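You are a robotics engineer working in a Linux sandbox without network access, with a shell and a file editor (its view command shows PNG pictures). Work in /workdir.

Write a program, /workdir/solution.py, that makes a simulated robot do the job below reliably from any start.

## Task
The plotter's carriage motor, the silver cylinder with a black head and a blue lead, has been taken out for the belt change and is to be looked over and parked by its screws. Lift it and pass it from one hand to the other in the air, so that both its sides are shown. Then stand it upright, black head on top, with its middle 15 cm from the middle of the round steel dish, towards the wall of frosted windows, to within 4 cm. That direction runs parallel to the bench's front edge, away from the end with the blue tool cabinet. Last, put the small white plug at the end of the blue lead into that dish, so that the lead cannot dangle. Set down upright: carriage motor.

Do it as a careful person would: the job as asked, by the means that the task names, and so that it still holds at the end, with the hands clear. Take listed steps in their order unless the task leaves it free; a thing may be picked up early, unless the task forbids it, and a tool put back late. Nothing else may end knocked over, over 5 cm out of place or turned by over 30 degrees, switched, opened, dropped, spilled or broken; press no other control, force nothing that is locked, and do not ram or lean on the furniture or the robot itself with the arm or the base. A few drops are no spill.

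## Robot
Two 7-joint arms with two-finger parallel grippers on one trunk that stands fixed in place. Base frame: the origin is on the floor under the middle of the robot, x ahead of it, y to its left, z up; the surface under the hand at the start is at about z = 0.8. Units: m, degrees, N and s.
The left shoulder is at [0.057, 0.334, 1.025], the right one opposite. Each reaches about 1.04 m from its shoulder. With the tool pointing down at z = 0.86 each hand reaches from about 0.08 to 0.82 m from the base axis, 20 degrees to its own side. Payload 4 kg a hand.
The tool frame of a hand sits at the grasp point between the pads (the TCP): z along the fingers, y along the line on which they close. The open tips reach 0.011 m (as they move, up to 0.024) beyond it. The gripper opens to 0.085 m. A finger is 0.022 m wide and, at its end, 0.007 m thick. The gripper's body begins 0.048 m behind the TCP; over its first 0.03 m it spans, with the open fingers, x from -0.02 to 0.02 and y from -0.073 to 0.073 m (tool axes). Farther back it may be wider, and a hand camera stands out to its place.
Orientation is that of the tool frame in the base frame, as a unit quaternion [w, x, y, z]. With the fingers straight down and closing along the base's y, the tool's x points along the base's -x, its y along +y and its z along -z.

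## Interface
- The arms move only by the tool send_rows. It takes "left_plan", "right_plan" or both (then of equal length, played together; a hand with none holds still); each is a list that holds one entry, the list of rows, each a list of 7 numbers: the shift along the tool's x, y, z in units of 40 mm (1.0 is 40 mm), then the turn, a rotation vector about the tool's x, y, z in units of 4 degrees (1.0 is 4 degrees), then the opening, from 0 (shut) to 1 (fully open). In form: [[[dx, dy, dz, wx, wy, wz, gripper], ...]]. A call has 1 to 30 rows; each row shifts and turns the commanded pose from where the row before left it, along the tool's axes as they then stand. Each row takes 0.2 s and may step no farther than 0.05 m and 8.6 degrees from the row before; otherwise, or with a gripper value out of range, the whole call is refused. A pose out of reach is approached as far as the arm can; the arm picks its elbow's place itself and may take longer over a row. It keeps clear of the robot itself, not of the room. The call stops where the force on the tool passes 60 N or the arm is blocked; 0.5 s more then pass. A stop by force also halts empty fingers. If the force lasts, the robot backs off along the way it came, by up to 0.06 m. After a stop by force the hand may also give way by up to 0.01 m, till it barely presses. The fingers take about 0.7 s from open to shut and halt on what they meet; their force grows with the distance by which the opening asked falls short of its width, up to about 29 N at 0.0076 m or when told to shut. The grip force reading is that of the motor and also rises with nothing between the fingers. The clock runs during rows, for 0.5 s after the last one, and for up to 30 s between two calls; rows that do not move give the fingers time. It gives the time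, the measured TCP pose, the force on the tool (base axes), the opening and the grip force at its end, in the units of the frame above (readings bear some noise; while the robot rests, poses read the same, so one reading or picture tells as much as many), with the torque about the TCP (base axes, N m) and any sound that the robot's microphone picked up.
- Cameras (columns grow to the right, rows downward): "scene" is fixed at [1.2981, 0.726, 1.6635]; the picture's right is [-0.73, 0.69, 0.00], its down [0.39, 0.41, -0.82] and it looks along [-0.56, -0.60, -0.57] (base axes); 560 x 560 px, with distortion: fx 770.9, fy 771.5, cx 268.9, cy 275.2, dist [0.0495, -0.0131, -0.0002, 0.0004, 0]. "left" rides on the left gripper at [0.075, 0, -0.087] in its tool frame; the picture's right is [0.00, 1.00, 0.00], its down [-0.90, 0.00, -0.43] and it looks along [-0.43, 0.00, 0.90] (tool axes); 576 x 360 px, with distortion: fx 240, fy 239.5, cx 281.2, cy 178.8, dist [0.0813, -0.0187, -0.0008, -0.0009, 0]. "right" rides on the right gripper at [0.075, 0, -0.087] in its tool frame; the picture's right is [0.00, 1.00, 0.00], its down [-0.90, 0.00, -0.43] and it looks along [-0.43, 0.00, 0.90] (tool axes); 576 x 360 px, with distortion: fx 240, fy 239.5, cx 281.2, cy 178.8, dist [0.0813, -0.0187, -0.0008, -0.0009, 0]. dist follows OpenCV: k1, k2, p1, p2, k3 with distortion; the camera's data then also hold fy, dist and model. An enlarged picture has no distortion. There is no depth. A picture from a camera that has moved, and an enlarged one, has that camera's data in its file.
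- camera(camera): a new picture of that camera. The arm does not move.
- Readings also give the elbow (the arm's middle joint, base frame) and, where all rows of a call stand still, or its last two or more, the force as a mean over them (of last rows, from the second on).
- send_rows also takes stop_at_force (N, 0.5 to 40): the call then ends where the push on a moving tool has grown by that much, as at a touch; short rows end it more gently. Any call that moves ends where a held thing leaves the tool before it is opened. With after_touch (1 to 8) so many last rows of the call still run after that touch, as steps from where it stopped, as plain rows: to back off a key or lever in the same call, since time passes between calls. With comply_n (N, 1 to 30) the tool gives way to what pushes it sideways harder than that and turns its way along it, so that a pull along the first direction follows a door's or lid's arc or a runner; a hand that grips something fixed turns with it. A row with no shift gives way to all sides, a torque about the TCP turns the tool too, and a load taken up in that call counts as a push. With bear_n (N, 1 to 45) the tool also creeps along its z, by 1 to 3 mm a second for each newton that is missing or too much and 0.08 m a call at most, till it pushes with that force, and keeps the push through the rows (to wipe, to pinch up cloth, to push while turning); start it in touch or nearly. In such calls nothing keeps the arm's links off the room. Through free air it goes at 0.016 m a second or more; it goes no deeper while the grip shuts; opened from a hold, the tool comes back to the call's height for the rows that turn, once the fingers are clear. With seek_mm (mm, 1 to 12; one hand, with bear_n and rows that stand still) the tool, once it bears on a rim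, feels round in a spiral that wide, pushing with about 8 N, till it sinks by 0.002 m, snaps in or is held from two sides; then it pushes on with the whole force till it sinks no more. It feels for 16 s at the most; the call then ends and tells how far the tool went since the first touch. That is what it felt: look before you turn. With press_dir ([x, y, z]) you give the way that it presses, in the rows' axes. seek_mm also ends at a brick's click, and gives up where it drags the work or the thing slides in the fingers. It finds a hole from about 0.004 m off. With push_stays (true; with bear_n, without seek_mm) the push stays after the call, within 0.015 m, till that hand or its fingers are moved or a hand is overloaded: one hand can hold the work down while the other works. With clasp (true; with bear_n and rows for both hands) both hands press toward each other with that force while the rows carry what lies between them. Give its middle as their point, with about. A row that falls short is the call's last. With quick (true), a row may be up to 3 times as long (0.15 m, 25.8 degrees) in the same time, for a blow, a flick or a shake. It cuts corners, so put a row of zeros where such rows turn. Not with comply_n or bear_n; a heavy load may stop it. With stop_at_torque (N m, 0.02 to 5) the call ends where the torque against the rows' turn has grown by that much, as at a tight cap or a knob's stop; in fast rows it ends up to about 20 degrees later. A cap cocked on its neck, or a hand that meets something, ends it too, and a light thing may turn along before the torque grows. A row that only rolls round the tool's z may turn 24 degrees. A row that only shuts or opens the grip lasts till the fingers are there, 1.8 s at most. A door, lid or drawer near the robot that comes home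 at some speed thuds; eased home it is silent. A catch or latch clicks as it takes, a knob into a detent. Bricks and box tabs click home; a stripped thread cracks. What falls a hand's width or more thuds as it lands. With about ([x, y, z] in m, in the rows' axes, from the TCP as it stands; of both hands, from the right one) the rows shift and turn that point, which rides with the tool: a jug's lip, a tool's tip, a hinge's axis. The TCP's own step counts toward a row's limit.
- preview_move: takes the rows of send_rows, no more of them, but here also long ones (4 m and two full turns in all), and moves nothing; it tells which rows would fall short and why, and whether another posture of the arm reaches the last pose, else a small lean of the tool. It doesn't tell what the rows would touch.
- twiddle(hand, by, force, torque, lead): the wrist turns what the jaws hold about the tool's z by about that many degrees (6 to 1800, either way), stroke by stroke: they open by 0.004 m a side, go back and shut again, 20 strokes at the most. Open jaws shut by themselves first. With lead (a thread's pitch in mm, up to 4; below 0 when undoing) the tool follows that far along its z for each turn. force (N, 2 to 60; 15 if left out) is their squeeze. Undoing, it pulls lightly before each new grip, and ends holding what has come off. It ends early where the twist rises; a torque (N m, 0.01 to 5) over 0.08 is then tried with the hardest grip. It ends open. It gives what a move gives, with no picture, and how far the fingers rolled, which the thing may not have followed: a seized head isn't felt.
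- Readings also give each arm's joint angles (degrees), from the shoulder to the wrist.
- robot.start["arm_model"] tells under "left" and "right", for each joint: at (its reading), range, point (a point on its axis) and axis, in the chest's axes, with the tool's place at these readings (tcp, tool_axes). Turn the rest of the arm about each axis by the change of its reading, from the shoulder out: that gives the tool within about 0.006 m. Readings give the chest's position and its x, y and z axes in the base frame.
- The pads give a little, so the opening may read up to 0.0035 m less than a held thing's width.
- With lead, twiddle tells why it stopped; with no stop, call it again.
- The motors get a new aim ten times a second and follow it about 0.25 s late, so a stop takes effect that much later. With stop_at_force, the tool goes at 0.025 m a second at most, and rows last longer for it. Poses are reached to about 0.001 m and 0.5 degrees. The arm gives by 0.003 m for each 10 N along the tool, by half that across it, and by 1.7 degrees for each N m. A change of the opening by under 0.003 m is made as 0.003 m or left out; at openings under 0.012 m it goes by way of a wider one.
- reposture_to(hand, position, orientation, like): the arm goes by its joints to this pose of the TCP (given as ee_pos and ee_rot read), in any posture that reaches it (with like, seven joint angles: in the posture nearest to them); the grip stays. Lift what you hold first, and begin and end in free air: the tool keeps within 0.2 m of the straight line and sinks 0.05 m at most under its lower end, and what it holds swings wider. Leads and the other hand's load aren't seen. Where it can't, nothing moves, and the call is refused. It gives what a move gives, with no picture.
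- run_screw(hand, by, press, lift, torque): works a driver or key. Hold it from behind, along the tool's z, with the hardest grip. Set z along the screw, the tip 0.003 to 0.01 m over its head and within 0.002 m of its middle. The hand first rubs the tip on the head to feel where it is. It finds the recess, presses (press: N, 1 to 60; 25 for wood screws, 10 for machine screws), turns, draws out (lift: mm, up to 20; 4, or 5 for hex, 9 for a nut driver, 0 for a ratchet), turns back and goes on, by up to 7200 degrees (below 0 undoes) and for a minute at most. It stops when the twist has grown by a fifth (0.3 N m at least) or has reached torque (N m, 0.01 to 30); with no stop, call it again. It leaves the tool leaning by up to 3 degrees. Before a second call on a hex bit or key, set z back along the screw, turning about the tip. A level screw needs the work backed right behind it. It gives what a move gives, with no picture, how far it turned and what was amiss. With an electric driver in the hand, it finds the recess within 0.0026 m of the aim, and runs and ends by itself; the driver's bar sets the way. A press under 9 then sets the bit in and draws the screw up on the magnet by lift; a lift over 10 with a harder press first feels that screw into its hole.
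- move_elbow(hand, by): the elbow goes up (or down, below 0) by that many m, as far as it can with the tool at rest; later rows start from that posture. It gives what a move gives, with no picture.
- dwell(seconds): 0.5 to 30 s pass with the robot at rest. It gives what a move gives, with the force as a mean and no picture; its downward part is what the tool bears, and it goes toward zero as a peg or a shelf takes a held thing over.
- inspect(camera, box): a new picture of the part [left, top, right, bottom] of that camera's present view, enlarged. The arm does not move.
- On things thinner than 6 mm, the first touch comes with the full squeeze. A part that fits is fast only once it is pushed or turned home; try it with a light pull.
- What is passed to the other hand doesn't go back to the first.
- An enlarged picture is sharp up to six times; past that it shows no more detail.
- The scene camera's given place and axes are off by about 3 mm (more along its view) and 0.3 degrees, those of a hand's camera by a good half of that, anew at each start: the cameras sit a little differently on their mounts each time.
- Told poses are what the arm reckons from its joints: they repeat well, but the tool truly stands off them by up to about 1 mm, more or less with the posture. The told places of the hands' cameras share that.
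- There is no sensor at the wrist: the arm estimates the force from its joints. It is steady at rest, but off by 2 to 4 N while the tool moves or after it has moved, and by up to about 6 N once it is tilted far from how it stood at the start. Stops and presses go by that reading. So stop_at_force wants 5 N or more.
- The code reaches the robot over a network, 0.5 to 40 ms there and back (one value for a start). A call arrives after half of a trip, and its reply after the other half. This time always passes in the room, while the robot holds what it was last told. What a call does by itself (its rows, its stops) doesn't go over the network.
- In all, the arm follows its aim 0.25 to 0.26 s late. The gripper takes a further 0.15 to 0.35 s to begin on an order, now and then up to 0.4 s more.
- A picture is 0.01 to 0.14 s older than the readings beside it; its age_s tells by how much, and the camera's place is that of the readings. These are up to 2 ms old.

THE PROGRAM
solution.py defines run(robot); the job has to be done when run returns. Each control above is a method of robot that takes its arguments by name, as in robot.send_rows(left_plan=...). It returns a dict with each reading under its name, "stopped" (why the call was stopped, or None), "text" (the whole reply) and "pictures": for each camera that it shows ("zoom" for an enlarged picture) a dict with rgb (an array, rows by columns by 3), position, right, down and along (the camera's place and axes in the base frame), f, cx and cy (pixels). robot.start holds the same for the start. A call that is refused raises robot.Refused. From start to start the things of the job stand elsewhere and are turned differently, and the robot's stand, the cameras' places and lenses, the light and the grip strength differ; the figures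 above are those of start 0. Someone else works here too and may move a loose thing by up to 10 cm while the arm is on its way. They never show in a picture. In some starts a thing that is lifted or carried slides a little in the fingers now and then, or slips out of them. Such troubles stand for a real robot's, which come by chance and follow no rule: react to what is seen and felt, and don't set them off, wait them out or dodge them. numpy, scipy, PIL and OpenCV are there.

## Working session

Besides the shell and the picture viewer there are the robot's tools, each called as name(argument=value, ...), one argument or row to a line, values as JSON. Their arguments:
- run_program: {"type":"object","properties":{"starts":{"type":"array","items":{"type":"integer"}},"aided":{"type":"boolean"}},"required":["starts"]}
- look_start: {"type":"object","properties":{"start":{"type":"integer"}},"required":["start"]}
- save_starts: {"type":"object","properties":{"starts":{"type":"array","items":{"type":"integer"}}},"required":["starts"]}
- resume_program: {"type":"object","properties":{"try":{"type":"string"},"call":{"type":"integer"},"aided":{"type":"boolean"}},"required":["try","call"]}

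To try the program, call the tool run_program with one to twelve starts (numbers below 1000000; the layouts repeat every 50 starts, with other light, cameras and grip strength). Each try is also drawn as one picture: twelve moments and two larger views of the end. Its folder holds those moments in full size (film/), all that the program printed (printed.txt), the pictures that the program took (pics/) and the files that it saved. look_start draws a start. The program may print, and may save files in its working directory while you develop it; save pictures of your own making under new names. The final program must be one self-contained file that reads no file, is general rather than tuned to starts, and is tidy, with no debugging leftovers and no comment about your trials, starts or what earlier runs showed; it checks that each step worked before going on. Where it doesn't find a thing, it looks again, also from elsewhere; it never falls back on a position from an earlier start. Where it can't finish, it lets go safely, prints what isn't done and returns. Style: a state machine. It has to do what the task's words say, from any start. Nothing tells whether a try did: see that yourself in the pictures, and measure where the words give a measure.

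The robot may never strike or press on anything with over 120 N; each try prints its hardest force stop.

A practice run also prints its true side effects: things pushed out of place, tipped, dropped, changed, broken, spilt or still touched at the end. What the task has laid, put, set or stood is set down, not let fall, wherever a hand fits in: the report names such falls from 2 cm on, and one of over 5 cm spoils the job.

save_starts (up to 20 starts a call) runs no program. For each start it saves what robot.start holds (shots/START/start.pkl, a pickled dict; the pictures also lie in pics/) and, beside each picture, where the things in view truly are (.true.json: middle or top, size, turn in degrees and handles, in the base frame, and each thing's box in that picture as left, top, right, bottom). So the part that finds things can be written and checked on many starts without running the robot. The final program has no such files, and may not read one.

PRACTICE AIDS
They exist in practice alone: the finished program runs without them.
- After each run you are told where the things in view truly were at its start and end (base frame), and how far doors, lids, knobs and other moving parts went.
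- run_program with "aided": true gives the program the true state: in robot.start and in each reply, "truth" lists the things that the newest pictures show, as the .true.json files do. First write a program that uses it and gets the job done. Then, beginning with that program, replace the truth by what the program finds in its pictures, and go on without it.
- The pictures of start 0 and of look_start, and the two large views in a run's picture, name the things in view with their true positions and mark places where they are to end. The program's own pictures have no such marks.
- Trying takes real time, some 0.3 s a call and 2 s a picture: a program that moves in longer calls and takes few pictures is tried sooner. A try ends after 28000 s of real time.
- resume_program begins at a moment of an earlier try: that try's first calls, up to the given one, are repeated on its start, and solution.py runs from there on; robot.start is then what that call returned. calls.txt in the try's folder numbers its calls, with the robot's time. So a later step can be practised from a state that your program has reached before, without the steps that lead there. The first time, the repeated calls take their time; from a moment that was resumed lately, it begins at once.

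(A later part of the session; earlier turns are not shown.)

run_program(
  starts=[2000,2051,2107,2165,2219,2274,2329,2380],
  aided=true,
)

```text
start 2000: the program ran to its end; ended at 273 s after 160 calls; force stops 0; side effects: none; picture: runs/023_start2000/film.png
truly, at the start (base frame, m): carriage motor middle [0.737, 0.006, 0.859], turned 117.0 degrees; service bench top [0.67, 0.02, 0.8], turned -90.0 degrees; motor lead plug middle [0.936, -0.045, 0.806], turned -63.0 degrees; steel parts dish middle [0.53, -0.13, 0.813], turned -90.0 degrees; cover screw middle [0.52, -0.133, 0.807], turned -135.0 degrees; cover screw middle [0.54, -0.149, 0.807], turned 100.0 degrees; cover screw middle [0.539, -0.108, 0.807], turned -130.0 degrees; tension spring middle [0.696, 0.0, 0.912], turned 117.0 degrees; rear mount screw middle [0.733, -0.023, 0.908], turned 117.0 degrees; right mount screw middle [0.74, 0.016, 0.908], turned 117.0 degrees; foam swab middle [0.645, -0.292, 0.806], turned -87.0 degrees; motor pulley middle [0.754, 0.003, 0.92], turned to 0.0 degrees (shut 0.0, open 360.0); star screwdriver middle [0.484, -0.4, 0.813], turned -90.0 degrees; left mount screw middle [0.77, -0.014, 0.908], turned 117.0 degrees; sponge middle [0.685, 0.3, 0.816]; middle bench drawer middle [0.51, 0.02, 0.691], slid to 0.0 (shut 0.0, open 0.33)
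truly, at the end (base frame, m): carriage motor middle [0.521, 0.021, 0.859], turned 133.0 degrees; service bench top [0.67, 0.02, 0.8], turned -90.0 degrees; motor lead plug middle [0.558, -0.145, 0.811], turned 31.0 degrees; steel parts dish middle [0.53, -0.13, 0.813], turned -90.0 degrees; star screwdriver middle [0.484, -0.4, 0.813], turned -90.0 degrees; felt oiler middle [0.628, -0.455, 0.807], turned -87.0 degrees
truly, parts that move: motor pulley turns from 0 (shut) to 360 (open) degrees: 0 at the start, 0 to 0 on the way, 0 at the end; middle bench drawer slides from 0 (shut) to 330 (open) mm: 0 at the start, 0 to 0 on the way, 0 at the end; volts dial turns from 0 (shut) to 240 (open) degrees: 0 at the start, 0 to 0 on the way, 0 at the end; tester power switch turns from -12 (shut) to 12 (open) degrees: -12 at the start, -12 to -12 on the way, -12 at the end
s fm cm pm sm s fp lp s f t273

start 2051: the program ran to its end; ended at 258 s after 159 calls; force stops 0; side effects: none; picture: runs/023_start2051/film.png
truly, at the start (base frame, m): carriage motor middle [0.751, -0.034, 0.859], turned -42.0 degrees; service bench top [0.72, 0.02, 0.8], turned -90.0 degrees; motor lead plug middle [0.547, -0.06, 0.806], turned 138.0 degrees; steel parts dish middle [0.58, -0.13, 0.813], turned -90.0 degrees; cover screw middle [0.57, -0.133, 0.807], turned -135.0 degrees; cover screw middle [0.59, -0.149, 0.807], turned 100.0 degrees; cover screw middle [0.589, -0.108, 0.807], turned -130.0 degrees; motor lead middle [0.642, 0.014, 0.803]; star screwdriver middle [0.534, -0.4, 0.813], turned -90.0 degrees; left mount screw middle [0.714, -0.028, 0.908], turned -42.0 degrees; rear mount screw middle [0.744, -0.006, 0.908], turned -42.0 degrees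; motor pulley middle [0.734, -0.038, 0.92], turned to -0.0 degrees (shut 0.0, open 360.0); foam swab middle [0.695, -0.292, 0.806], turned -87.0 degrees; right mount screw middle [0.752, -0.045, 0.908], turned -42.0 degrees; sponge middle [0.735, 0.3, 0.816]; middle bench drawer middle [0.56, 0.02, 0.691], slid to 0.0 (shut 0.0, open 0.33)
truly, at the end (base frame, m): carriage motor middle [0.587, 0.021, 0.859], turned -20.0 degrees; service bench top [0.72, 0.02, 0.8], turned -90.0 degrees; motor lead plug middle [0.597, -0.124, 0.815], turned -128.0 degrees; steel parts dish middle [0.58, -0.13, 0.813], turned -90.0 degrees; star screwdriver middle [0.534, -0.4, 0.813], turned -90.0 degrees
truly, parts that move: motor pulley turns from 0 (shut) to 360 (open) degrees: -0 at the start, -0 to -0 on the way, 0 at the end; middle bench drawer slides from 0 (shut) to 330 (open) mm: 0 at the start, 0 to 0 on the way, 0 at the end; volts dial turns from 0 (shut) to 240 (open) degrees: 0 at the start, 0 to 0 on the way, 0 at the end; tester power switch turns from -12 (shut) to 12 (open) degrees: -12 at the start, -12 to -12 on the way, -12 at the end; left bench drawer slides from 0 (shut) to 330 (open) mm: 0 at the start, 0 to 0 on the way, 0 at the end
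s fm cm pm sm s fp lp s f t258

start 2107: the program ran to its end; ended at 277 s after 159 calls; force stops 0; side effects: none; picture: runs/023_start2107/film.png
truly, at the start (base frame, m): carriage motor middle [0.768, 0.019, 0.859], turned -139.0 degrees; service bench top [0.72, 0.02, 0.8], turned -90.0 degrees; motor lead plug middle [0.769, 0.225, 0.806], turned 41.0 degrees; steel parts dish middle [0.58, -0.13, 0.813], turned -90.0 degrees; cover screw middle [0.57, -0.133, 0.807], turned -135.0 degrees; cover screw middle [0.59, -0.149, 0.807], turned 100.0 degrees; cover screw middle [0.589, -0.108, 0.807], turned -130.0 degrees; star screwdriver middle [0.534, -0.4, 0.813], turned -90.0 degrees; foam swab middle [0.695, -0.292, 0.806], turned -87.0 degrees; felt oiler middle [0.678, -0.455, 0.807], turned -87.0 degrees; tension spring middle [0.783, -0.019, 0.912], turned -139.0 degrees; motor pulley middle [0.766, 0.037, 0.92], turned to -0.0 degrees (shut 0.0, open 360.0); right bench drawer middle [0.559, -0.401, 0.691], slid to 0.0 (shut 0.0, open 0.33); rear mount screw middle [0.797, 0.022, 0.908], turned -139.0 degrees; left mount screw middle [0.779, 0.056, 0.908], turned -139.0 degrees; middle bench drawer middle [0.56, 0.02, 0.691], slid to 0.0 (shut 0.0, open 0.33)
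truly, at the end (base frame, m): carriage motor middle [0.574, 0.019, 0.859], turned 134.0 degrees; service bench top [0.72, 0.02, 0.8], turned -90.0 degrees; motor lead plug middle [0.606, -0.139, 0.813], turned -137.0 degrees; steel parts dish middle [0.58, -0.13, 0.813], turned -90.0 degrees; star screwdriver middle [0.534, -0.4, 0.813], turned -90.0 degrees; felt oiler middle [0.678, -0.455, 0.807], turned -87.0 degrees
truly, parts that move: motor pulley turns from 0 (shut) to 360 (open) degrees: -0 at the start, -0 to -0 on the way, -0 at the end; right bench drawer slides from 0 (shut) to 330 (open) mm: 0 at the start, 0 to 0 on the way, 0 at the end; middle bench drawer slides from 0 (shut) to 330 (open) mm: 0 at the start, 0 to 0 on the way, 0 at the end; volts dial turns from 0 (shut) to 240 (open) degrees: 0 at the start, 0 to 0 on the way, 0 at the end; tester power switch turns from -12 (shut) to 12 (open) degrees: -12 at the start, -12 to -12 on the way, -12 at the end
s fm cm pm sm s fp lp s f t277

start 2165: the program ran to its end; ended at 264 s after 159 calls; force stops 0; side effects: none; picture: runs/023_start2165/film.png
truly, at the start (base frame, m): carriage motor middle [0.631, 0.028, 0.859], turned -125.0 degrees; service bench top [0.67, 0.02, 0.8], turned -90.0 degrees; motor lead plug middle [0.583, 0.228, 0.806], turned 55.0 degrees; steel parts dish middle [0.53, -0.13, 0.813], turned -90.0 degrees; cover screw middle [0.52, -0.133, 0.807], turned -135.0 degrees; cover screw middle [0.539, -0.108, 0.807], turned -130.0 degrees; cover screw middle [0.54, -0.149, 0.807], turned 100.0 degrees; tension spring middle [0.655, -0.006, 0.912], turned -125.0 degrees; motor pulley middle [0.625, 0.044, 0.92], turned to -0.0 degrees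 (shut 0.0, open 360.0); left mount screw middle [0.633, 0.066, 0.908], turned -125.0 degrees; rear mount screw middle [0.659, 0.038, 0.908], turned -125.0 degrees; foam swab middle [0.645, -0.292, 0.806], turned -87.0 degrees; motor lead middle [0.668, 0.142, 0.803]; star screwdriver middle [0.484, -0.4, 0.813], turned -90.0 degrees; sponge middle [0.685, 0.3, 0.816]; middle bench drawer middle [0.51, 0.02, 0.691], slid to 0.0 (shut 0.0, open 0.33)
truly, at the end (base frame, m): carriage motor middle [0.521, 0.018, 0.859], turned 134.0 degrees; service bench top [0.67, 0.02, 0.8], turned -90.0 degrees; motor lead plug middle [0.558, -0.124, 0.813], turned -143.0 degrees; steel parts dish middle [0.53, -0.13, 0.813], turned -90.0 degrees; star screwdriver middle [0.484, -0.4, 0.813], turned -90.0 degrees; felt oiler middle [0.628, -0.455, 0.807], turned -87.0 degrees
truly, parts that move: motor pulley turns from 0 (shut) to 360 (open) degrees: -0 at the start, -0 to -0 on the way, -0 at the end; middle bench drawer slides from 0 (shut) to 330 (open) mm: 0 at the start, 0 to 0 on the way, 0 at the end; volts dial turns from 0 (shut) to 240 (open) degrees: 0 at the start, 0 to 0 on the way, 0 at the end; tester power switch turns from -12 (shut) to 12 (open) degrees: -12 at the start, -12 to -12 on the way, -12 at the end; right bench drawer slides from 0 (shut) to 330 (open) mm: 0 at the start, 0 to 0 on the way, 0 at the end
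s fm cm pm sm s fp lp s f t264

start 2219: the program ran to its end; ended at 268 s after 159 calls; force stops 0; side effects: none; picture: runs/023_start2219/film.png
truly, at the start (base frame, m): carriage motor middle [0.836, 0.03, 0.859], turned 129.0 degrees; service bench top [0.77, 0.02, 0.8], turned -90.0 degrees; motor lead plug middle [1.042, 0.024, 0.806], turned -51.0 degrees; steel parts dish middle [0.63, -0.13, 0.813], turned -90.0 degrees; cover screw middle [0.62, -0.133, 0.807], turned -135.0 degrees; cover screw middle [0.64, -0.149, 0.807], turned 100.0 degrees; sponge middle [0.785, 0.3, 0.816]; cover screw middle [0.639, -0.108, 0.807], turned -130.0 degrees; tension spring middle [0.798, 0.016, 0.912], turned 129.0 degrees; star screwdriver middle [0.584, -0.4, 0.813], turned -90.0 degrees; motor pulley middle [0.854, 0.031, 0.92], turned to -0.0 degrees (shut 0.0, open 360.0); middle bench drawer middle [0.61, 0.02, 0.691], slid to 0.0 (shut 0.0, open 0.33); rear mount screw middle [0.838, 0.001, 0.908], turned 129.0 degrees; left bench drawer middle [0.61, 0.441, 0.691], slid to 0.0 (shut 0.0, open 0.33)
truly, at the end (base frame, m): carriage motor middle [0.624, 0.019, 0.859], turned 134.0 degrees; service bench top [0.77, 0.02, 0.8], turned -90.0 degrees; motor lead plug middle [0.659, -0.133, 0.814], turned -131.0 degrees; steel parts dish middle [0.63, -0.13, 0.813], turned -90.0 degrees; star screwdriver middle [0.584, -0.4, 0.813], turned -90.0 degrees
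truly, parts that move: motor pulley turns from 0 (shut) to 360 (open) degrees: -0 at the start, -0 to -0 on the way, -0 at the end; middle bench drawer slides from 0 (shut) to 330 (open) mm: 0 at the start, 0 to 0 on the way, 0 at the end; left bench drawer slides from 0 (shut) to 330 (open) mm: 0 at the start, 0 to 0 on the way, 0 at the end; volts dial turns from 0 (shut) to 240 (open) degrees: 0 at the start, 0 to 0 on the way, 0 at the end; right bench drawer slides from 0 (shut) to 330 (open) mm: 0 at the start, 0 to 0 on the way, 0 at the end; tester power switch turns from -12 (shut) to 12 (open) degrees: -12 at the start, -12 to -12 on the way, -12 at the end
s fm cm pm sm s fp lp s f t268

start 2274: the program ran to its end; ended at 273 s after 159 calls; force stops 0; side effects: none; picture: runs/023_start2274/film.png
truly, at the start (base frame, m): carriage motor middle [0.582, 0.145, 0.859], turned 95.0 degrees; service bench top [0.67, 0.02, 0.8], turned -90.0 degrees; motor lead plug middle [0.749, 0.024, 0.806], turned -85.0 degrees; steel parts dish middle [0.53, -0.13, 0.813], turned -90.0 degrees; tension spring middle [0.542, 0.155, 0.912], turned 95.0 degrees; right mount screw middle [0.589, 0.153, 0.908], turned 95.0 degrees; motor pulley middle [0.597, 0.136, 0.92], turned to -0.0 degrees (shut 0.0, open 360.0); rear mount screw middle [0.568, 0.119, 0.908], turned 95.0 degrees; left mount screw middle [0.605, 0.115, 0.908], turned 95.0 degrees; sponge middle [0.685, 0.3, 0.816]; cover screw middle [0.52, -0.133, 0.807], turned -135.0 degrees; cover screw middle [0.54, -0.149, 0.807], turned 100.0 degrees; cover screw middle [0.539, -0.108, 0.807], turned -130.0 degrees; motor lead middle [0.628, 0.034, 0.803]; left bench drawer middle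 [0.51, 0.441, 0.691], slid to 0.0 (shut 0.0, open 0.33); star screwdriver middle [0.484, -0.4, 0.813], turned -90.0 degrees
truly, at the end (base frame, m): carriage motor middle [0.52, 0.016, 0.859], turned 133.0 degrees; service bench top [0.67, 0.02, 0.8], turned -90.0 degrees; motor lead plug middle [0.553, -0.133, 0.814], turned 172.0 degrees; steel parts dish middle [0.53, -0.13, 0.813], turned -90.0 degrees; star screwdriver middle [0.484, -0.4, 0.813], turned -90.0 degrees; felt oiler middle [0.628, -0.455, 0.807], turned -87.0 degrees
truly, parts that move: motor pulley turns from 0 (shut) to 360 (open) degrees: -0 at the start, -0 to -0 on the way, 0 at the end; left bench drawer slides from 0 (shut) to 330 (open) mm: 0 at the start, 0 to 0 on the way, 0 at the end; volts dial turns from 0 (shut) to 240 (open) degrees: 0 at the start, 0 to 0 on the way, 0 at the end; tester power switch turns from -12 (shut) to 12 (open) degrees: -12 at the start, -12 to -12 on the way, -12 at the end; middle bench drawer slides from 0 (shut) to 330 (open) mm: 0 at the start, 0 to 0 on the way, 0 at the end
s fm cm pm sm s fp lp s f t273

start 2329: the program ran to its end; ended at 320 s after 177 calls; force stops 0; side effects: none; picture: runs/023_start2329/film.png
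truly, at the start (base frame, m): carriage motor middle [0.728, -0.064, 0.859], turned 65.0 degrees; service bench top [0.67, 0.02, 0.8], turned -90.0 degrees; motor lead plug middle [0.81, -0.253, 0.806], turned -116.0 degrees; steel parts dish middle [0.53, -0.13, 0.813], turned -90.0 degrees; star screwdriver middle [0.484, -0.4, 0.813], turned -90.0 degrees; tension spring middle [0.699, -0.035, 0.912], turned 65.0 degrees; cover screw middle [0.54, -0.149, 0.807], turned 100.0 degrees; cover screw middle [0.52, -0.133, 0.807], turned -135.0 degrees; foam swab middle [0.645, -0.292, 0.806], turned -87.0 degrees; rear mount screw middle [0.703, -0.078, 0.908], turned 65.0 degrees; felt oiler middle [0.628, -0.455, 0.807], turned -87.0 degrees; cover screw middle [0.539, -0.108, 0.807], turned -130.0 degrees; motor pulley middle [0.737, -0.079, 0.92], turned to -0.0 degrees (shut 0.0, open 360.0); left mount screw middle [0.733, -0.101, 0.908], turned 65.0 degrees; right bench drawer middle [0.509, -0.401, 0.691], slid to 0.0 (shut 0.0, open 0.33); motor lead middle [0.712, -0.182, 0.803]
truly, at the end (base frame, m): carriage motor middle [0.525, 0.018, 0.859], turned 133.0 degrees; service bench top [0.67, 0.02, 0.8], turned -90.0 degrees; motor lead plug middle [0.551, -0.126, 0.814], turned 176.0 degrees; steel parts dish middle [0.53, -0.13, 0.813], turned -90.0 degrees; star screwdriver middle [0.484, -0.4, 0.813], turned -90.0 degrees; felt oiler middle [0.628, -0.455, 0.807], turned -87.0 degrees
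truly, parts that move: motor pulley turns from 0 (shut) to 360 (open) degrees: -0 at the start, -0 to -0 on the way, -0 at the end; right bench drawer slides from 0 (shut) to 330 (open) mm: 0 at the start, 0 to 0 on the way, 0 at the end; volts dial turns from 0 (shut) to 240 (open) degrees: 0 at the start, 0 to 0 on the way, 0 at the end; tester power switch turns from -12 (shut) to 12 (open) degrees: -12 at the start, -12 to -12 on the way, -12 at the end; middle bench drawer slides from 0 (shut) to 330 (open) mm: 0 at the start, 0 to 0 on the way, 0 at the end
s fm cm pm cm pm sm s fp lp s f t320

start 2380: the program ran to its end; ended at 327 s after 200 calls; force stops 0; side effects: none; picture: runs/023_start2380/film.png
truly, at the start (base frame, m): carriage motor middle [0.824, 0.018, 0.859], turned 70.0 degrees; service bench top [0.77, 0.07, 0.8], turned -90.0 degrees; motor lead plug middle [0.923, -0.163, 0.806], turned -110.0 degrees; steel parts dish middle [0.63, -0.08, 0.813], turned -90.0 degrees; cover screw middle [0.62, -0.083, 0.807], turned -135.0 degrees; cover screw middle [0.64, -0.099, 0.807], turned 100.0 degrees; star screwdriver middle [0.584, -0.35, 0.813], turned -90.0 degrees; cover screw middle [0.639, -0.058, 0.807], turned -130.0 degrees; tension spring middle [0.793, 0.044, 0.912], turned 70.0 degrees; rear mount screw middle [0.8, 0.001, 0.908], turned 70.0 degrees; foam swab middle [0.745, -0.243, 0.806], turned -87.0 degrees; middle bench drawer middle [0.61, 0.07, 0.691], slid to 0.0 (shut 0.0, open 0.33)
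truly, at the end (base frame, m): carriage motor middle [0.635, 0.076, 0.859], turned -15.0 degrees; service bench top [0.77, 0.07, 0.8], turned -90.0 degrees; motor lead plug middle [0.646, -0.073, 0.814], turned -63.0 degrees; steel parts dish middle [0.63, -0.08, 0.813], turned -90.0 degrees; star screwdriver middle [0.584, -0.35, 0.813], turned -90.0 degrees
truly, parts that move: middle bench drawer slides from 0 (shut) to 330 (open) mm: 0 at the start, 0 to 0 on the way, 0 at the end; motor pulley turns from 0 (shut) to 360 (open) degrees: -0 at the start, -0 to -0 on the way, -0 at the end; right bench drawer slides from 0 (shut) to 330 (open) mm: 0 at the start, 0 to 0 on the way, 0 at the end; tester power switch turns from -12 (shut) to 12 (open) degrees: -12 at the start, -12 to -12 on the way, -12 at the end; volts dial turns from 0 (shut) to 240 (open) degrees: 0 at the start, 0 to 0 on the way, 0 at the end; left bench drawer slides from 0 (shut) to 330 (open) mm: 0 at the start, 0 to 0 on the way, 0 at the end
s fm cm pm sm s fp lp s fp lp s f t327
```

```bash
cd /workdir; ls; ls runs | tail -20; grep -v "candidates\|fit_standing\|fit_resting\|fit_dish\|fit_held" runs/023_start2380/log.txt | cut -c1-170 | tail -70
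```

```text
dev
parts
pics
runs
shots
solution.py
start0
view
021_start37
021_start38
021_start39
021_start8
022_start1003
022_start1055
022_start1106
022_start1209
022_start1311
022_start137
022_start188
022_start85
023_start2000
023_start2051
023_start2107
023_start2165
023_start2219
023_start2274
023_start2329
023_start2380
27.4 survey1 -> FETCH_MOTOR cpu 7 w 0.0853 0.0853 true M [834, 3, 800] y70 t0 P [0.923, -0.163, 0.806] seen [835, 2, 800] y69 t0 foot 802.1
27.4 fetch_motor1   PLAN motor_pick 3.2 left az-90 p12
73.5 fetch_motor1 -> CARRY_MOTOR cpu 18 w 0.0477 0.0853 true M [834, 3, 898] y71 t0 P [0.923, -0.163, 0.807]
73.5 carry_motor1   PLAN route_to_pass 2.9 end [631, 69, 900] y-15 t0 lay(112, -10, 165) j[-23, 95, -106, 34, 29, 98, 87] take z97 tilt168
82.8 carry_motor1 POSTURE left [-31, 77, -111, 34, 18, 107, 70] [0.4029, 0.5529, 1.1239]
88.1 carry_motor1 -> PASS_MOTOR cpu 2 w 0.0471 0.0853 true M [629, 69, 895] y-8 t1 P [0.544, 0.24, 0.807]
93.8 pass_motor1 POSTURE left [-23, 97, -104, 51, 29, 82, 81] [0.439, 0.507, 0.9779]
119.8 pass_motor1 -> STAND_MOTOR cpu 2 w 0.0849 0.0592 true M [632, 69, 892] y-5 t1 P [0.545, 0.239, 0.806]
119.8 stand_motor1   PLAN stand 0.1 end [624, 63, 800] y-15 t0
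128.7 stand_motor1 STOPPED send_rows stopped in row 8 (right hand): the force on the tool changed by as much as was asked; the commanded pose now l
136.0 stand_motor1 -> SURVEY cpu 1 w 0.0849 0.0797 true M [621, 65, 800] y-15 t0 P [0.543, 0.236, 0.808]
164.8 survey2    fit_plug 0.66 [545, 234, 800] y31 t0 err(2,-2,-2 t0 y-88)
164.8 survey2    fit_plug 0.41 [549, 238, 800] y29 t0 err(6,2,-2 t0 y-89)
164.8 survey2 -> FETCH_PLUG cpu 8 w 0.0849 0.0853 true M [621, 65, 800] y-15 t0 P [0.543, 0.236, 0.808] seen [624, 64, 800] y-14 t0 foot 801.2
164.8 fetch_plug1   PLAN plug_pick 1.6 right az0 p75
181.4 fetch_plug1    fit_plug 0.66 [545, 236, 800] y27 t0 err(2,-0,-2 t0 y-92)
184.2 fetch_plug1    fit_plug 0.65 [544, 235, 800] y28 t0 err(1,-1,-2 t0 y-91)
190.3 fetch_plug1 -> LAY_PLUG cpu 1 w 0.0849 0.0139 true M [621, 65, 800] y-15 t0 P [0.543, 0.236, 0.852]
190.3 lay_plug1   PLAN plug_trip 0.7 end [652, -81, 815] y-71 t0
194.2 lay_plug1 STOPPED send_rows stopped in row 8 (right hand): the held thing left the tool; the commanded pose is now the measured one
195.7 lay_plug1 -> SURVEY cpu 1 w 0.0849 0.0000 true M [621, 65, 800] y-15 t0 P [0.503, 0.197, 0.808]
228.4 survey3    fit_plug 0.68 [504, 196, 800] y37 t0 err(1,-1,-2 t0 y-91)
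228.4 survey3    fit_plug 0.49 [506, 199, 800] y19 t0 err(3,2,-2 t0 y-110)
228.4 survey3 -> FETCH_PLUG cpu 8 w 0.0849 0.0853 true M [621, 65, 800] y-15 t0 P [0.503, 0.197, 0.808] seen [623, 64, 800] y-14 t0 foot 801.2
228.4 fetch_plug2   PLAN plug_pick 1.5 right az0 p75
251.3 fetch_plug2    fit_plug 0.67 [505, 196, 800] y33 t0 err(2,-1,-2 t0 y-96)
254.1 fetch_plug2    fit_plug 0.68 [504, 196, 800] y33 t0 err(1,-1,-2 t0 y-96)
260.0 fetch_plug2 -> LAY_PLUG cpu 2 w 0.0849 0.0136 true M [621, 65, 800] y-15 t0 P [0.503, 0.197, 0.852]
260.0 lay_plug2   PLAN plug_trip 0.8 end [652, -81, 815] y-46 t0
278.9 lay_plug2 -> SURVEY cpu 1 w 0.0849 0.0205 true M [621, 65, 800] y-15 t0 P [0.646, -0.073, 0.814]
311.4 survey4    fit_plug 0.00 [620, 40, 800] y35 t0 err(-26,113,-8 t0 y98)
311.4 survey4    fit_plug 0.00 [622, 39, 800] y13 t0 err(-24,112,-8 t0 y77)
314.0 survey4    fit_plug 0.00 [417, 209, 800] y22 t0 err(-229,282,-8 t0 y85)
314.0 survey4    fit_plug 0.00 [423, 209, 800] y-9 t0 err(-223,282,-8 t0 y53)
315.8 survey4    fit_plug 0.00 [417, 92, 800] y20 t0 err(-229,165,-8 t0 y83)
315.8 survey4    fit_plug 0.00 [417, 97, 800] y-35 t0 err(-229,170,-8 t0 y28)
317.3 survey4    fit_plug 0.00 [415, 41, 800] y-46 t0 err(-231,114,-8 t0 y17)
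317.3 survey4    fit_plug 0.00 [421, 48, 800] y-8 t0 err(-225,121,-8 t0 y54)
317.3 survey4 -> FINISH cpu 8 w 0.0849 0.0853 true M [621, 65, 800] y-15 t0 P [0.646, -0.073, 0.814] seen [624, 64, 800] y-14 t0 foot 801.2
327.4 finish1 -> ENDED cpu 0 w 0.0849 0.0853 true M [621, 65, 800] y-15 t0 P [0.646, -0.073, 0.814]
327.4 finish1 TRACE s fm cm pm sm s fp lp s fp lp s f
```

```bash
cd /workdir; cat dev/build.sh; wc -l parts/*.py; cat parts/50_job.py
```

```text
#!/bin/bash
cd /workdir
if [ "$1" = final ]; then cat parts/*.py > solution.py; else cat parts/*.py dev/rec.py dev/wrap.py ${1:+dev/$1.py} > solution.py; fi
python -c "import solution" && wc -l solution.py
  212 parts/10_geometry.py
  154 parts/20_robot.py
   99 parts/30_views.py
   88 parts/32_fitting.py
   44 parts/33_eyes.py
  207 parts/35_finding.py
  264 parts/40_planning.py
  468 parts/50_job.py
 1536 total


# ------------------------------------------------------------------------------------------ job

SAFE_Z = 1.08
PARK = {hand: shift(0.40, SIDE[hand] * 0.48, 1.16) @ aim(-SIDE[hand] * 45, 34) for hand in HANDS}
SEEN = 0.25                            # the least score of a fit that is believed
MOTOR_FOUND, PLUG_FOUND = 0.32, 0.35   # the same in a search among other things
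PLAINLY_SEEN = 0.38                    # a score that ends the search for the motor


class Arms:
    """The moves that the steps of the job are made of."""

    def __init__(self, rig, eyes):
        self.rig, self.eyes = rig, eyes

    def rise(self, hand):
        tool = self.rig.tool(hand)
        if tool[2, 3] < SAFE_Z - 0.01:
            self.rig.move(hand, raised(tool, SAFE_Z - tool[2, 3]))

    def travel(self, hand, goal, joints=None):
        """Take an empty hand over everything on the bench to the goal. Returns whether it got there."""
        if self.rig.at(hand, goal):
            return True
        self.rise(hand)
        chain, backs = self.rig.chains[hand], np.array([0, 0.05, 0.1, 0.15])
        inward = heading(bearing(chain.shoulder - goal[:3, 3]))
        stops = [shift(*back * inward) @ raised(goal, max(0.0, SAFE_Z - goal[2, 3])) for back in backs]
        postures, strains = chain.solve(stops) if joints is None else chain.follow([[goal, s] for s in stops], joints)
        best = np.argmin(strains + 5 * backs)
        above = stops[best]
        for share in (0.4, 1.0):
            if self.rig.reposture(hand, above, postures[best]):
                break
            self.rig.move(hand, blend(self.rig.tool(hand), above, share))
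        if self.rig.at(hand, above, 0.05, 10) and not self.rig.at(hand, goal):
            self.rig.move(hand, goal, 0.1)
        return self.rig.at(hand, goal)

    def park(self, *hands):
        for hand in hands:
            self.travel(hand, PARK[hand])
            if self.rig.openings[hand] < 1:
                self.rig.grip(hand, FULL_OPENING)

    def overview(self, variation):
        """Wide views of the whole bench, from the fixed camera and from three places of each hand."""
        self.park(*HANDS)
        views = [self.eyes.wide(camera) for camera in ("scene", *HANDS)]
        for x in (0.70, 0.48):
            self.rig.move_both({hand: shift(x + 0.03 * variation, SIDE[hand] * (0.17 + 0.05 * abs(variation)), 1.15)
                                @ aim(-SIDE[hand] * 12, 58) for hand in HANDS}, 0.2)
            views += [self.eyes.wide(hand) for hand in HANDS]
        return views

    def watch(self, point, radius, variation):
        """Enlarged views of the point from both sides."""
        goals = {}
        for hand in HANDS:
            azimuth = -SIDE[hand] * 52 + 14 * variation
            eye = point - 0.47 * (aim(azimuth, 60)[:3, 2])
            goals[hand] = shift(*eye) @ aim(azimuth, 48) @ shift(*-self.eyes.mounts[hand][:3, 3])
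        self.rig.move_both(goals, 0.2)
        return [self.eyes.close_up(hand, point, radius) for hand in HANDS]

    def approach(self, pick, thing, locate, looks):
        """Come in along the grip's way, with a look at some of its steps.

        locate gives the thing's pose from an earlier one, or None if it is no longer there.
        Returns the thing's pose; if it has gone or something is in the way, backs out and returns None.
        """
        hand, grip = pick.hand, pick.grip
        for index, step in enumerate(grip.way):
            goal = thing @ grip.hold @ step
            last = index == len(grip.way) - 1
            self.rig.move(hand, goal, 0.025 if last else 0.08, **{"stop_at_force": 8} if last else {})
            seen = locate(thing) if index in looks else thing
            if seen is None or not self.rig.at(hand, goal, 0.006):
                self.back_out(pick, thing)
                return None
            thing = seen if index < len(grip.way) - 2 else thing
        return thing

    def back_out(self, pick, thing):
        """Leave by the way that the hand came, from wherever it has got to."""
        way = [thing @ pick.grip.hold @ step for step in pick.grip.way]
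        reached = np.argmin([apart(self.rig.tool(pick.hand), tool)[0] for tool in way])
        for tool in reversed(way[:reached]):
            self.rig.move(pick.hand, tool, 0.08)

    def holds(self, hand, least, most):
        return least < self.rig.width(hand) < most

    def lower(self, hand, height):
        """Go down until what the hand holds touches, which is expected with the tool at this height."""
        for _ in range(4):
            tool = self.rig.tool(hand)
            stopped = self.rig.move(hand, raised(tool, min(height - tool[2, 3], 0) - 0.012), 0.025, stop_at_force=5)
            now = self.rig.tool(hand)[2, 3]
            if stopped and (now < height + 0.006 or tool[2, 3] - now < 0.0015):
                return True
        return False

    def let_go(self, hand, motor):
        """Ease the fingers off the motor and draw the hand away. Returns the shift that it has not made."""
        width, (_, eased, out) = self.rig.width(hand), motor @ way_out(inverse(motor) @ self.rig.tool(hand))
        self.rig.grip(hand, *(width + more for more in (0.002, 0.002, 0.002, 0.005)))
        self.rig.move(hand, eased, 0.03)
        self.rig.grip(hand, *(width + more for more in (0.010, 0.015, 0.02)))
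        self.rig.move(hand, out, 0.06)
        if not self.rig.at(hand, out):
            self.rig.call("move_elbow", hand=hand, by=0.3)
            self.rig.move(hand, out, 0.06)
        return (out - self.rig.tool(hand))[:3, 3]


class State(enum.Enum):
    SURVEY = enum.auto()
    FETCH_MOTOR = enum.auto()
    CARRY_MOTOR = enum.auto()
    PASS_MOTOR = enum.auto()
    STAND_MOTOR = enum.auto()
    FETCH_PLUG = enum.auto()
    LAY_PLUG = enum.auto()
    FINISH = enum.auto()
    ENDED = enum.auto()


class Job:
    """The state machine. Each state has a method that does its step, checks it and returns the next state.

    Whatever goes wrong leads back to SURVEY, which looks at the bench afresh and decides what is left to do.
    """

    MOST_VISITS = 12

    def __init__(self, robot):
        self.rig = Rig(robot)
        self.eyes = Eyes(self.rig)
        self.arms, self.planner = Arms(self.rig, self.eyes), Planner(self.rig.chains)
        self.visits = Counter()
        self.motor = self.dish = self.plug = None  # poses, as last seen
        self.hand = self.hold = None               # the hand that holds something, and its hold
        self.receiver = None                       # the hand to which the motor has been passed
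        self.route = None                          # the route last taken with the motor in hand
        self.places = None                         # free places in the dish, in its frame
        self.foot_height = np.inf                  # the bench's height as the cameras see it, by the motor's foot
        self.plug_tries = 0                        # since the lead was last laid out
        self.parked = self.plug_in_dish = False

    def run(self):
        steps = {State.SURVEY: self.survey, State.FETCH_MOTOR: self.fetch_motor, State.CARRY_MOTOR: self.carry_motor,
                 State.PASS_MOTOR: self.pass_motor, State.STAND_MOTOR: self.stand_motor,
                 State.FETCH_PLUG: self.fetch_plug, State.LAY_PLUG: self.lay_plug, State.FINISH: self.finish}
        state = State.SURVEY
        while state is not State.ENDED:
            self.visits[state] += 1
            if self.visits[state] > self.MOST_VISITS:
                state = State.FINISH
            try:
                state = steps[state]()
            except (self.rig.robot.Refused, ValueError, cv2.error) as trouble:
                print(f"{state.name} failed: {trouble}")
                state = State.ENDED if state is State.FINISH else State.FINISH if self.hand else State.SURVEY
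        self.report()

    def report(self):
        for done, step in ((self.receiver, "passing the motor from one hand to the other"),
                           (self.parked, "standing the motor beside the dish"),
                           (self.plug_in_dish, "putting the plug into the dish")):
            if not done:
                print("Not done:", step)

    # ------------------------------------------------------------------------------- looking

    def set_dish(self, dish):
        self.dish = dish
        self.planner.spot = dish[:3, 3] + PARKING_DISTANCE * self.planner.bench.leftward
        self.planner.bench.things["dish"] = carry(dish, DISH_SKIN)

    def find_dish(self, views, variation):
        for candidate in dish_candidates(views)[:2]:
            close = self.arms.watch(carry(candidate.pose, (0, 0, 0.02)), 0.09, variation)
            fit = fit_dish(close, candidate.pose)
            if fit.score > SEEN:
                return fit.pose, close
        return None, []

    def examine_standing(self, candidate, variation):
        """The standing motor, seen closely. It is taken to be flat on the bench unless it leans or seems raised."""
        close = self.arms.watch(carry(candidate, (0, 0, 0.07)), 0.11, variation)
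        flat = best_of([fit_resting_motor(close, candidate), fit_standing_motor(close, candidate[:3, 3])])
        free = refine(close, MOTOR_PARTS, flat.pose, (0.004, 0.004, 0.003, 2.5, 2.5, 3))
        if free.score > MOTOR_FOUND and not self.visits[State.CARRY_MOTOR]:
            self.planner.curl = lead_curl(close, flat.pose)
        if free.score > PLAINLY_SEEN:
            self.foot_height = min(self.foot_height, free.pose[2, 3])
            if free.pose[2, 3] - self.foot_height > 0.0028 or lean(free.pose) > 3.3:
                return Fit(free.score, raised(free.pose, BENCH_Z - self.foot_height))
        return Fit(free.score, flat.pose)

    def find_motor(self, views, variation):
        """Look for it standing and, unless it is plainly there, lying."""
        bench = self.planner.bench
        standing = (self.examine_standing(fit.pose, variation) for fit in standing_candidates(views, bench)[:2])
        fallen = (fit_lying_motor(self.arms.watch(point, 0.14, variation), point)
                  for point in motor_spots(views, bench, 0.035, 0.025))
        fits = []
        for fit in itertools.chain(standing, fallen):
            if fit.score > PLAINLY_SEEN:
                return fit.pose
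            fits += [fit] if fit.score > MOTOR_FOUND else []
        return best_of(fits).pose

    def find_plug(self, views, variation):
        motor = [carry(self.motor, corners) for _, corners in MOTOR_PARTS]
        for point in plug_candidates([view.hide(motor) for view in views], self.motor, self.dish):
            fit = best_of(fit_plug([view.hide(motor)], point) for view in self.arms.watch(point, 0.06, variation))
            if fit.score > PLUG_FOUND:
                return fit.pose
        return None

    def relocate_motor(self, hand, motor):
        fit = fit_resting_motor([self.eyes.close_up(hand, carry(motor, (0, 0, 0.07)), 0.11)], motor, 0.005, 5)
        distance, angle = apart(fit.pose, motor)
        return fit.pose if fit.score > SEEN and distance < 0.012 and angle < 10 else None

    def relocate_plug(self, hand, plug):
        fit = fit_plug([self.eyes.close_up(hand, plug[:3, 3], 0.05)], plug[:3, 3])
        distance, angle = apart(fit.pose, plug)
        return fit.pose if fit.score > SEEN and distance < 0.012 and angle < 25 else None

    def relocate_dish(self):
        """Follow the dish if it has been moved since the survey."""
        views = [self.eyes.wide(camera) for camera in ("scene", *HANDS)]
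        fit = best_of(fit for fit in dish_candidates(views) if 0.015 < apart(fit.pose, self.dish)[0] < 0.15)
        if fit.score > max(SEEN, fit_dish(views, self.dish, 0.002).score + 0.12):
            self.set_dish(fit.pose)

    def stands_on_lead(self):
        return lean(self.motor) < 20 and (lean(self.motor) > 3 or self.motor[2, 3] > BENCH_Z + 0.002)

    def stands_in_place(self):
        """Whether the motor is at its spot and flat on the bench; after many tries, whether it is nearly so."""
        off_by = np.linalg.norm((standing_at(self.planner.spot, yaw(self.motor)) - self.motor)[:2, 3])
        if self.visits[State.FETCH_MOTOR] > 6:
            return off_by < 0.028 and lean(self.motor) < 6
        return off_by < 0.022 and lean(self.motor) < 6 and not self.stands_on_lead()

    def held_motor(self):
        return self.rig.tool(self.hand) @ inverse(self.hold)

    def holds_motor(self):
        return self.arms.holds(self.hand, 0.04, 0.07)

    def refit_hold(self, *earlier):
        """Look how the motor sits in the hand. Returns the other hand's view of it."""
        tool, middle = self.rig.tool(self.hand), carry(self.held_motor(), (0, 0, 0.07))
        other = self.eyes.close_up(OTHER[self.hand], middle, 0.12)
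        fit = fit_held_motor([self.eyes.close_up(self.hand, middle, 0.12), other, *earlier], tool, self.hold)
        if fit.score > SEEN:
            self.hold = inverse(fit.pose) @ tool
        return other

    def reach(self, pick, thing, relocate, looks):
        """Bring the open fingers round a thing on the bench. Returns its pose, or None if that failed."""
        self.arms.park(OTHER[pick.hand])
        if self.arms.travel(pick.hand, thing @ pick.grip.hold @ pick.grip.way[0], pick.joints):
            found = self.arms.approach(pick, thing, lambda known: relocate(pick.hand, known), looks)
            if found is not None:
                return found
        self.planner.failed.append(thing @ pick.grip.hold)
        return None

    def vetted(self, plan, tools_of):
        """A way to carry what is held, planned anew while the robot foresees that its arm would fall short."""
        for _ in range(5):
            way = plan()
            if way is None or not self.rig.falls_short(self.hand, tools_of(way.path, self.hold)):
                break
            self.planner.failed.append(way.path[-1] @ self.hold)
        return way

    def lost(self):
        """The hand is empty after all."""
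        self.hand = None
        self.rig.call("dwell", seconds=1.0)
        return State.SURVEY

    # -------------------------------------------------------------------------------- states

    def survey(self):
        """Find everything and decide what is to be done next."""
        variation = (0, 0, 1, -1)[self.visits[State.SURVEY] % 4]
        views = self.arms.overview(variation)
        self.planner.bench = bench = Bench(views)
        dish, dish_views = self.find_dish(views, variation)
        self.motor = self.find_motor(views, variation)
        if dish is None or self.motor is None:
            return State.SURVEY
        self.set_dish(dish)
        bench.forget(dish[None, :3, 3], DISH_RADIUS + 0.03)
        bench.forget(carry(self.motor, MOTOR_SKIN), 0.04)
        self.parked = self.receiver is not None and self.stands_in_place()
        if not self.parked:
            return State.FETCH_MOTOR
        self.places = carry(inverse(dish), [*free_places(dish_views, dish), dish[:3, 3]])
        self.plug = self.find_plug(views, variation)
        self.plug_in_dish = self.plug is None and lead_in_dish(dish_views, dish)
        if self.plug_in_dish:
            return State.FINISH
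        self.plug_tries += 1
        if self.plug_tries > 3:
            return State.FETCH_MOTOR
        return State.SURVEY if self.plug is None else State.FETCH_PLUG

    def fetch_motor(self):
        """Take the motor by its can and lift it."""
        self.planner.bench.things.pop("motor", None)
        if self.route and (self.parked or self.stands_on_lead()):
            self.planner.failed_lays[self.route.lay] += 1
        self.route, self.parked, self.plug_tries = None, False, 0
        pick = self.planner.motor_pick(self.motor, self.receiver)
        motor = pick and self.reach(pick, self.motor, self.relocate_motor, range(5))
        if motor is None:
            return State.SURVEY
        hand = pick.hand
        self.receiver = hand if hand == self.receiver else None
        self.hand, self.hold = hand, inverse(motor) @ self.rig.tool(hand)
        self.rig.grip(hand, 0)
        if not self.holds_motor():
            self.rig.grip(hand, FULL_OPENING)
            self.arms.back_out(pick, motor)
            return self.lost()
        self.rig.move(hand, raised(self.rig.tool(hand), CARRY_HEIGHT), 0.08)
        return State.CARRY_MOTOR

    def carry_motor(self):
        """Hang the lead clear of the bench, lay it out and bring the motor over its place."""
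        if not self.holds_motor():
            return self.lost()
        self.refit_hold()
        state = self.hand, self.hold, self.held_motor(), self.rig.joints(self.hand), self.route and self.route.lay
        self.route = None if self.receiver else self.vetted(lambda: self.planner.route_to_pass(*state), tool_path)
        self.route = self.route or self.vetted(lambda: self.planner.route_to_stand(*state), tool_path)
        if self.route is None:
            return State.STAND_MOTOR
        for motor in self.route.path:
            self.rig.move(self.hand, motor @ self.hold, 0.1)
            if not self.holds_motor():
                return self.lost()
        return State.PASS_MOTOR if self.route.handover else State.STAND_MOTOR

    def pass_motor(self):
        """The other hand takes the head; only then does the first let go of the can."""
        pick, giver = self.route.handover, self.hand
        side_view = self.refit_hold()
        motor = self.held_motor()
        if apart(motor, self.route.path[-1])[1] > 10 or np.isinf(sharing_cost(self.hold, pick.grip)):
            return State.CARRY_MOTOR

        def locate(known):
            self.refit_hold(side_view)
            distance, angle = apart(self.held_motor(), known)
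            return self.held_motor() if self.holds_motor() and distance < 0.012 and angle < 8 else None

        beside = shift(0, SIDE[pick.hand] * 0.10, 0.04) @ motor @ pick.grip.hold @ pick.grip.way[0]
        if self.arms.travel(pick.hand, beside, pick.joints):
            motor = self.arms.approach(pick, motor, locate, (0, 2))
            if motor is not None and abs(self.rig.grip(pick.hand, 0) - HEAD_WIDTH) < 0.005:
                motor = self.held_motor()
                self.receiver = self.hand = pick.hand
                self.hold = inverse(motor) @ self.rig.tool(pick.hand)
                missing = self.arms.let_go(giver, motor)
                if np.linalg.norm(missing) > 0.02:
                    self.rig.move(self.hand, shift(*-missing) @ self.rig.tool(self.hand), 0.06)
                self.arms.park(giver)
                return State.STAND_MOTOR
        self.rig.grip(pick.hand, FULL_OPENING)
        self.arms.back_out(pick, self.held_motor())
        self.arms.park(pick.hand)
        return State.CARRY_MOTOR

    def stand_motor(self):
        """Set the motor down upright: at its place if there is a route, else wherever there is room."""
        hand = self.hand
        if not self.holds_motor():
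            return self.lost()
        self.refit_hold()
        self.relocate_dish()
        hold, joints = self.hold, self.rig.joints(hand)
        trip = self.route and self.vetted(lambda: self.planner.stand(hand, hold, joints, self.route.lay), tool_path)
        trip = trip or self.vetted(lambda: self.planner.put_down(hand, hold, self.held_motor(), joints), tool_path)
        if trip is None:
            return State.FINISH
        for index, motor in enumerate(trip.path[:-1]):
            self.rig.move(hand, motor @ self.hold, 0.06)
            if not self.holds_motor():
                return self.lost()
            if index == 0:
                self.refit_hold()
                if apart(self.hold, hold)[0] > 0.008:
                    return State.STAND_MOTOR
        if not self.arms.lower(hand, (trip.path[-1] @ self.hold)[2, 3]):
            return State.FINISH
        self.arms.let_go(hand, self.held_motor())
        self.hand = None
        return State.SURVEY

    def fetch_plug(self):
        """Take the plug by its sides and lift it."""
        self.planner.bench.things["motor"] = carry(self.motor, MOTOR_SKIN)
        self.planner.bench.forget(self.plug[None, :3, 3], 0.035)
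        pick = self.planner.plug_pick(self.plug, self.motor, self.dish, self.receiver)
        if pick is None:
            return State.FETCH_MOTOR
        hand = pick.hand
        self.rig.grip(hand, PLUG_OPENING)
        plug = self.reach(pick, self.plug, self.relocate_plug, (0, 2))
        if plug is None:
            return State.SURVEY
        self.hand, self.hold, self.plug = hand, pick.grip.hold, plug
        self.rig.grip(hand, 0)
        if not self.holds_plug():
            self.rig.grip(hand, PLUG_OPENING)
            return self.lost()
        self.rig.move(hand, raised(self.rig.tool(hand), PLUG_HEIGHT), 0.06)
        return State.LAY_PLUG

    def holds_plug(self):
        return self.arms.holds(self.hand, 0.007, 0.023)

    def lay_plug(self):
        """Carry the plug round to the dish and lay it on a free part of the floor."""
        hand = self.hand
        self.relocate_dish()
        trip = self.vetted(lambda: self.planner.plug_trip(hand, self.hold, self.plug, self.rig.joints(hand),
                                                          self.motor, self.dish, self.places), np.matmul)
        if trip is None:
            return State.FINISH
        *way, end = trip.path @ self.hold
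        for tool in way:
            self.rig.move(hand, tool, 0.08)
            if not self.holds_plug():
                return self.lost()
        self.rig.move(hand, end, 0.025, stop_at_force=6)
        self.rig.grip(hand, *np.linspace(self.rig.width(hand) + 0.004, self.rig.width(hand) + 0.009, 3))
        self.rig.move(hand, way[-1], 0.05)
        self.hand = None
        return State.SURVEY

    def finish(self):
        """Set down whatever is still held and take the hands away."""
        if self.hand is not None and self.holds_motor():
            self.route = None
            self.stand_motor()
        if self.hand is not None:
            self.arms.lower(self.hand, BENCH_Z)
            self.rig.grip(self.hand, *np.linspace(self.rig.width(self.hand), FULL_OPENING, 12))
            self.rig.move(self.hand, self.rig.tool(self.hand) @ shift(z=-0.1), 0.06)
        self.arms.park(*HANDS)
        return State.ENDED


def run(robot):
    Job(robot).run()
```

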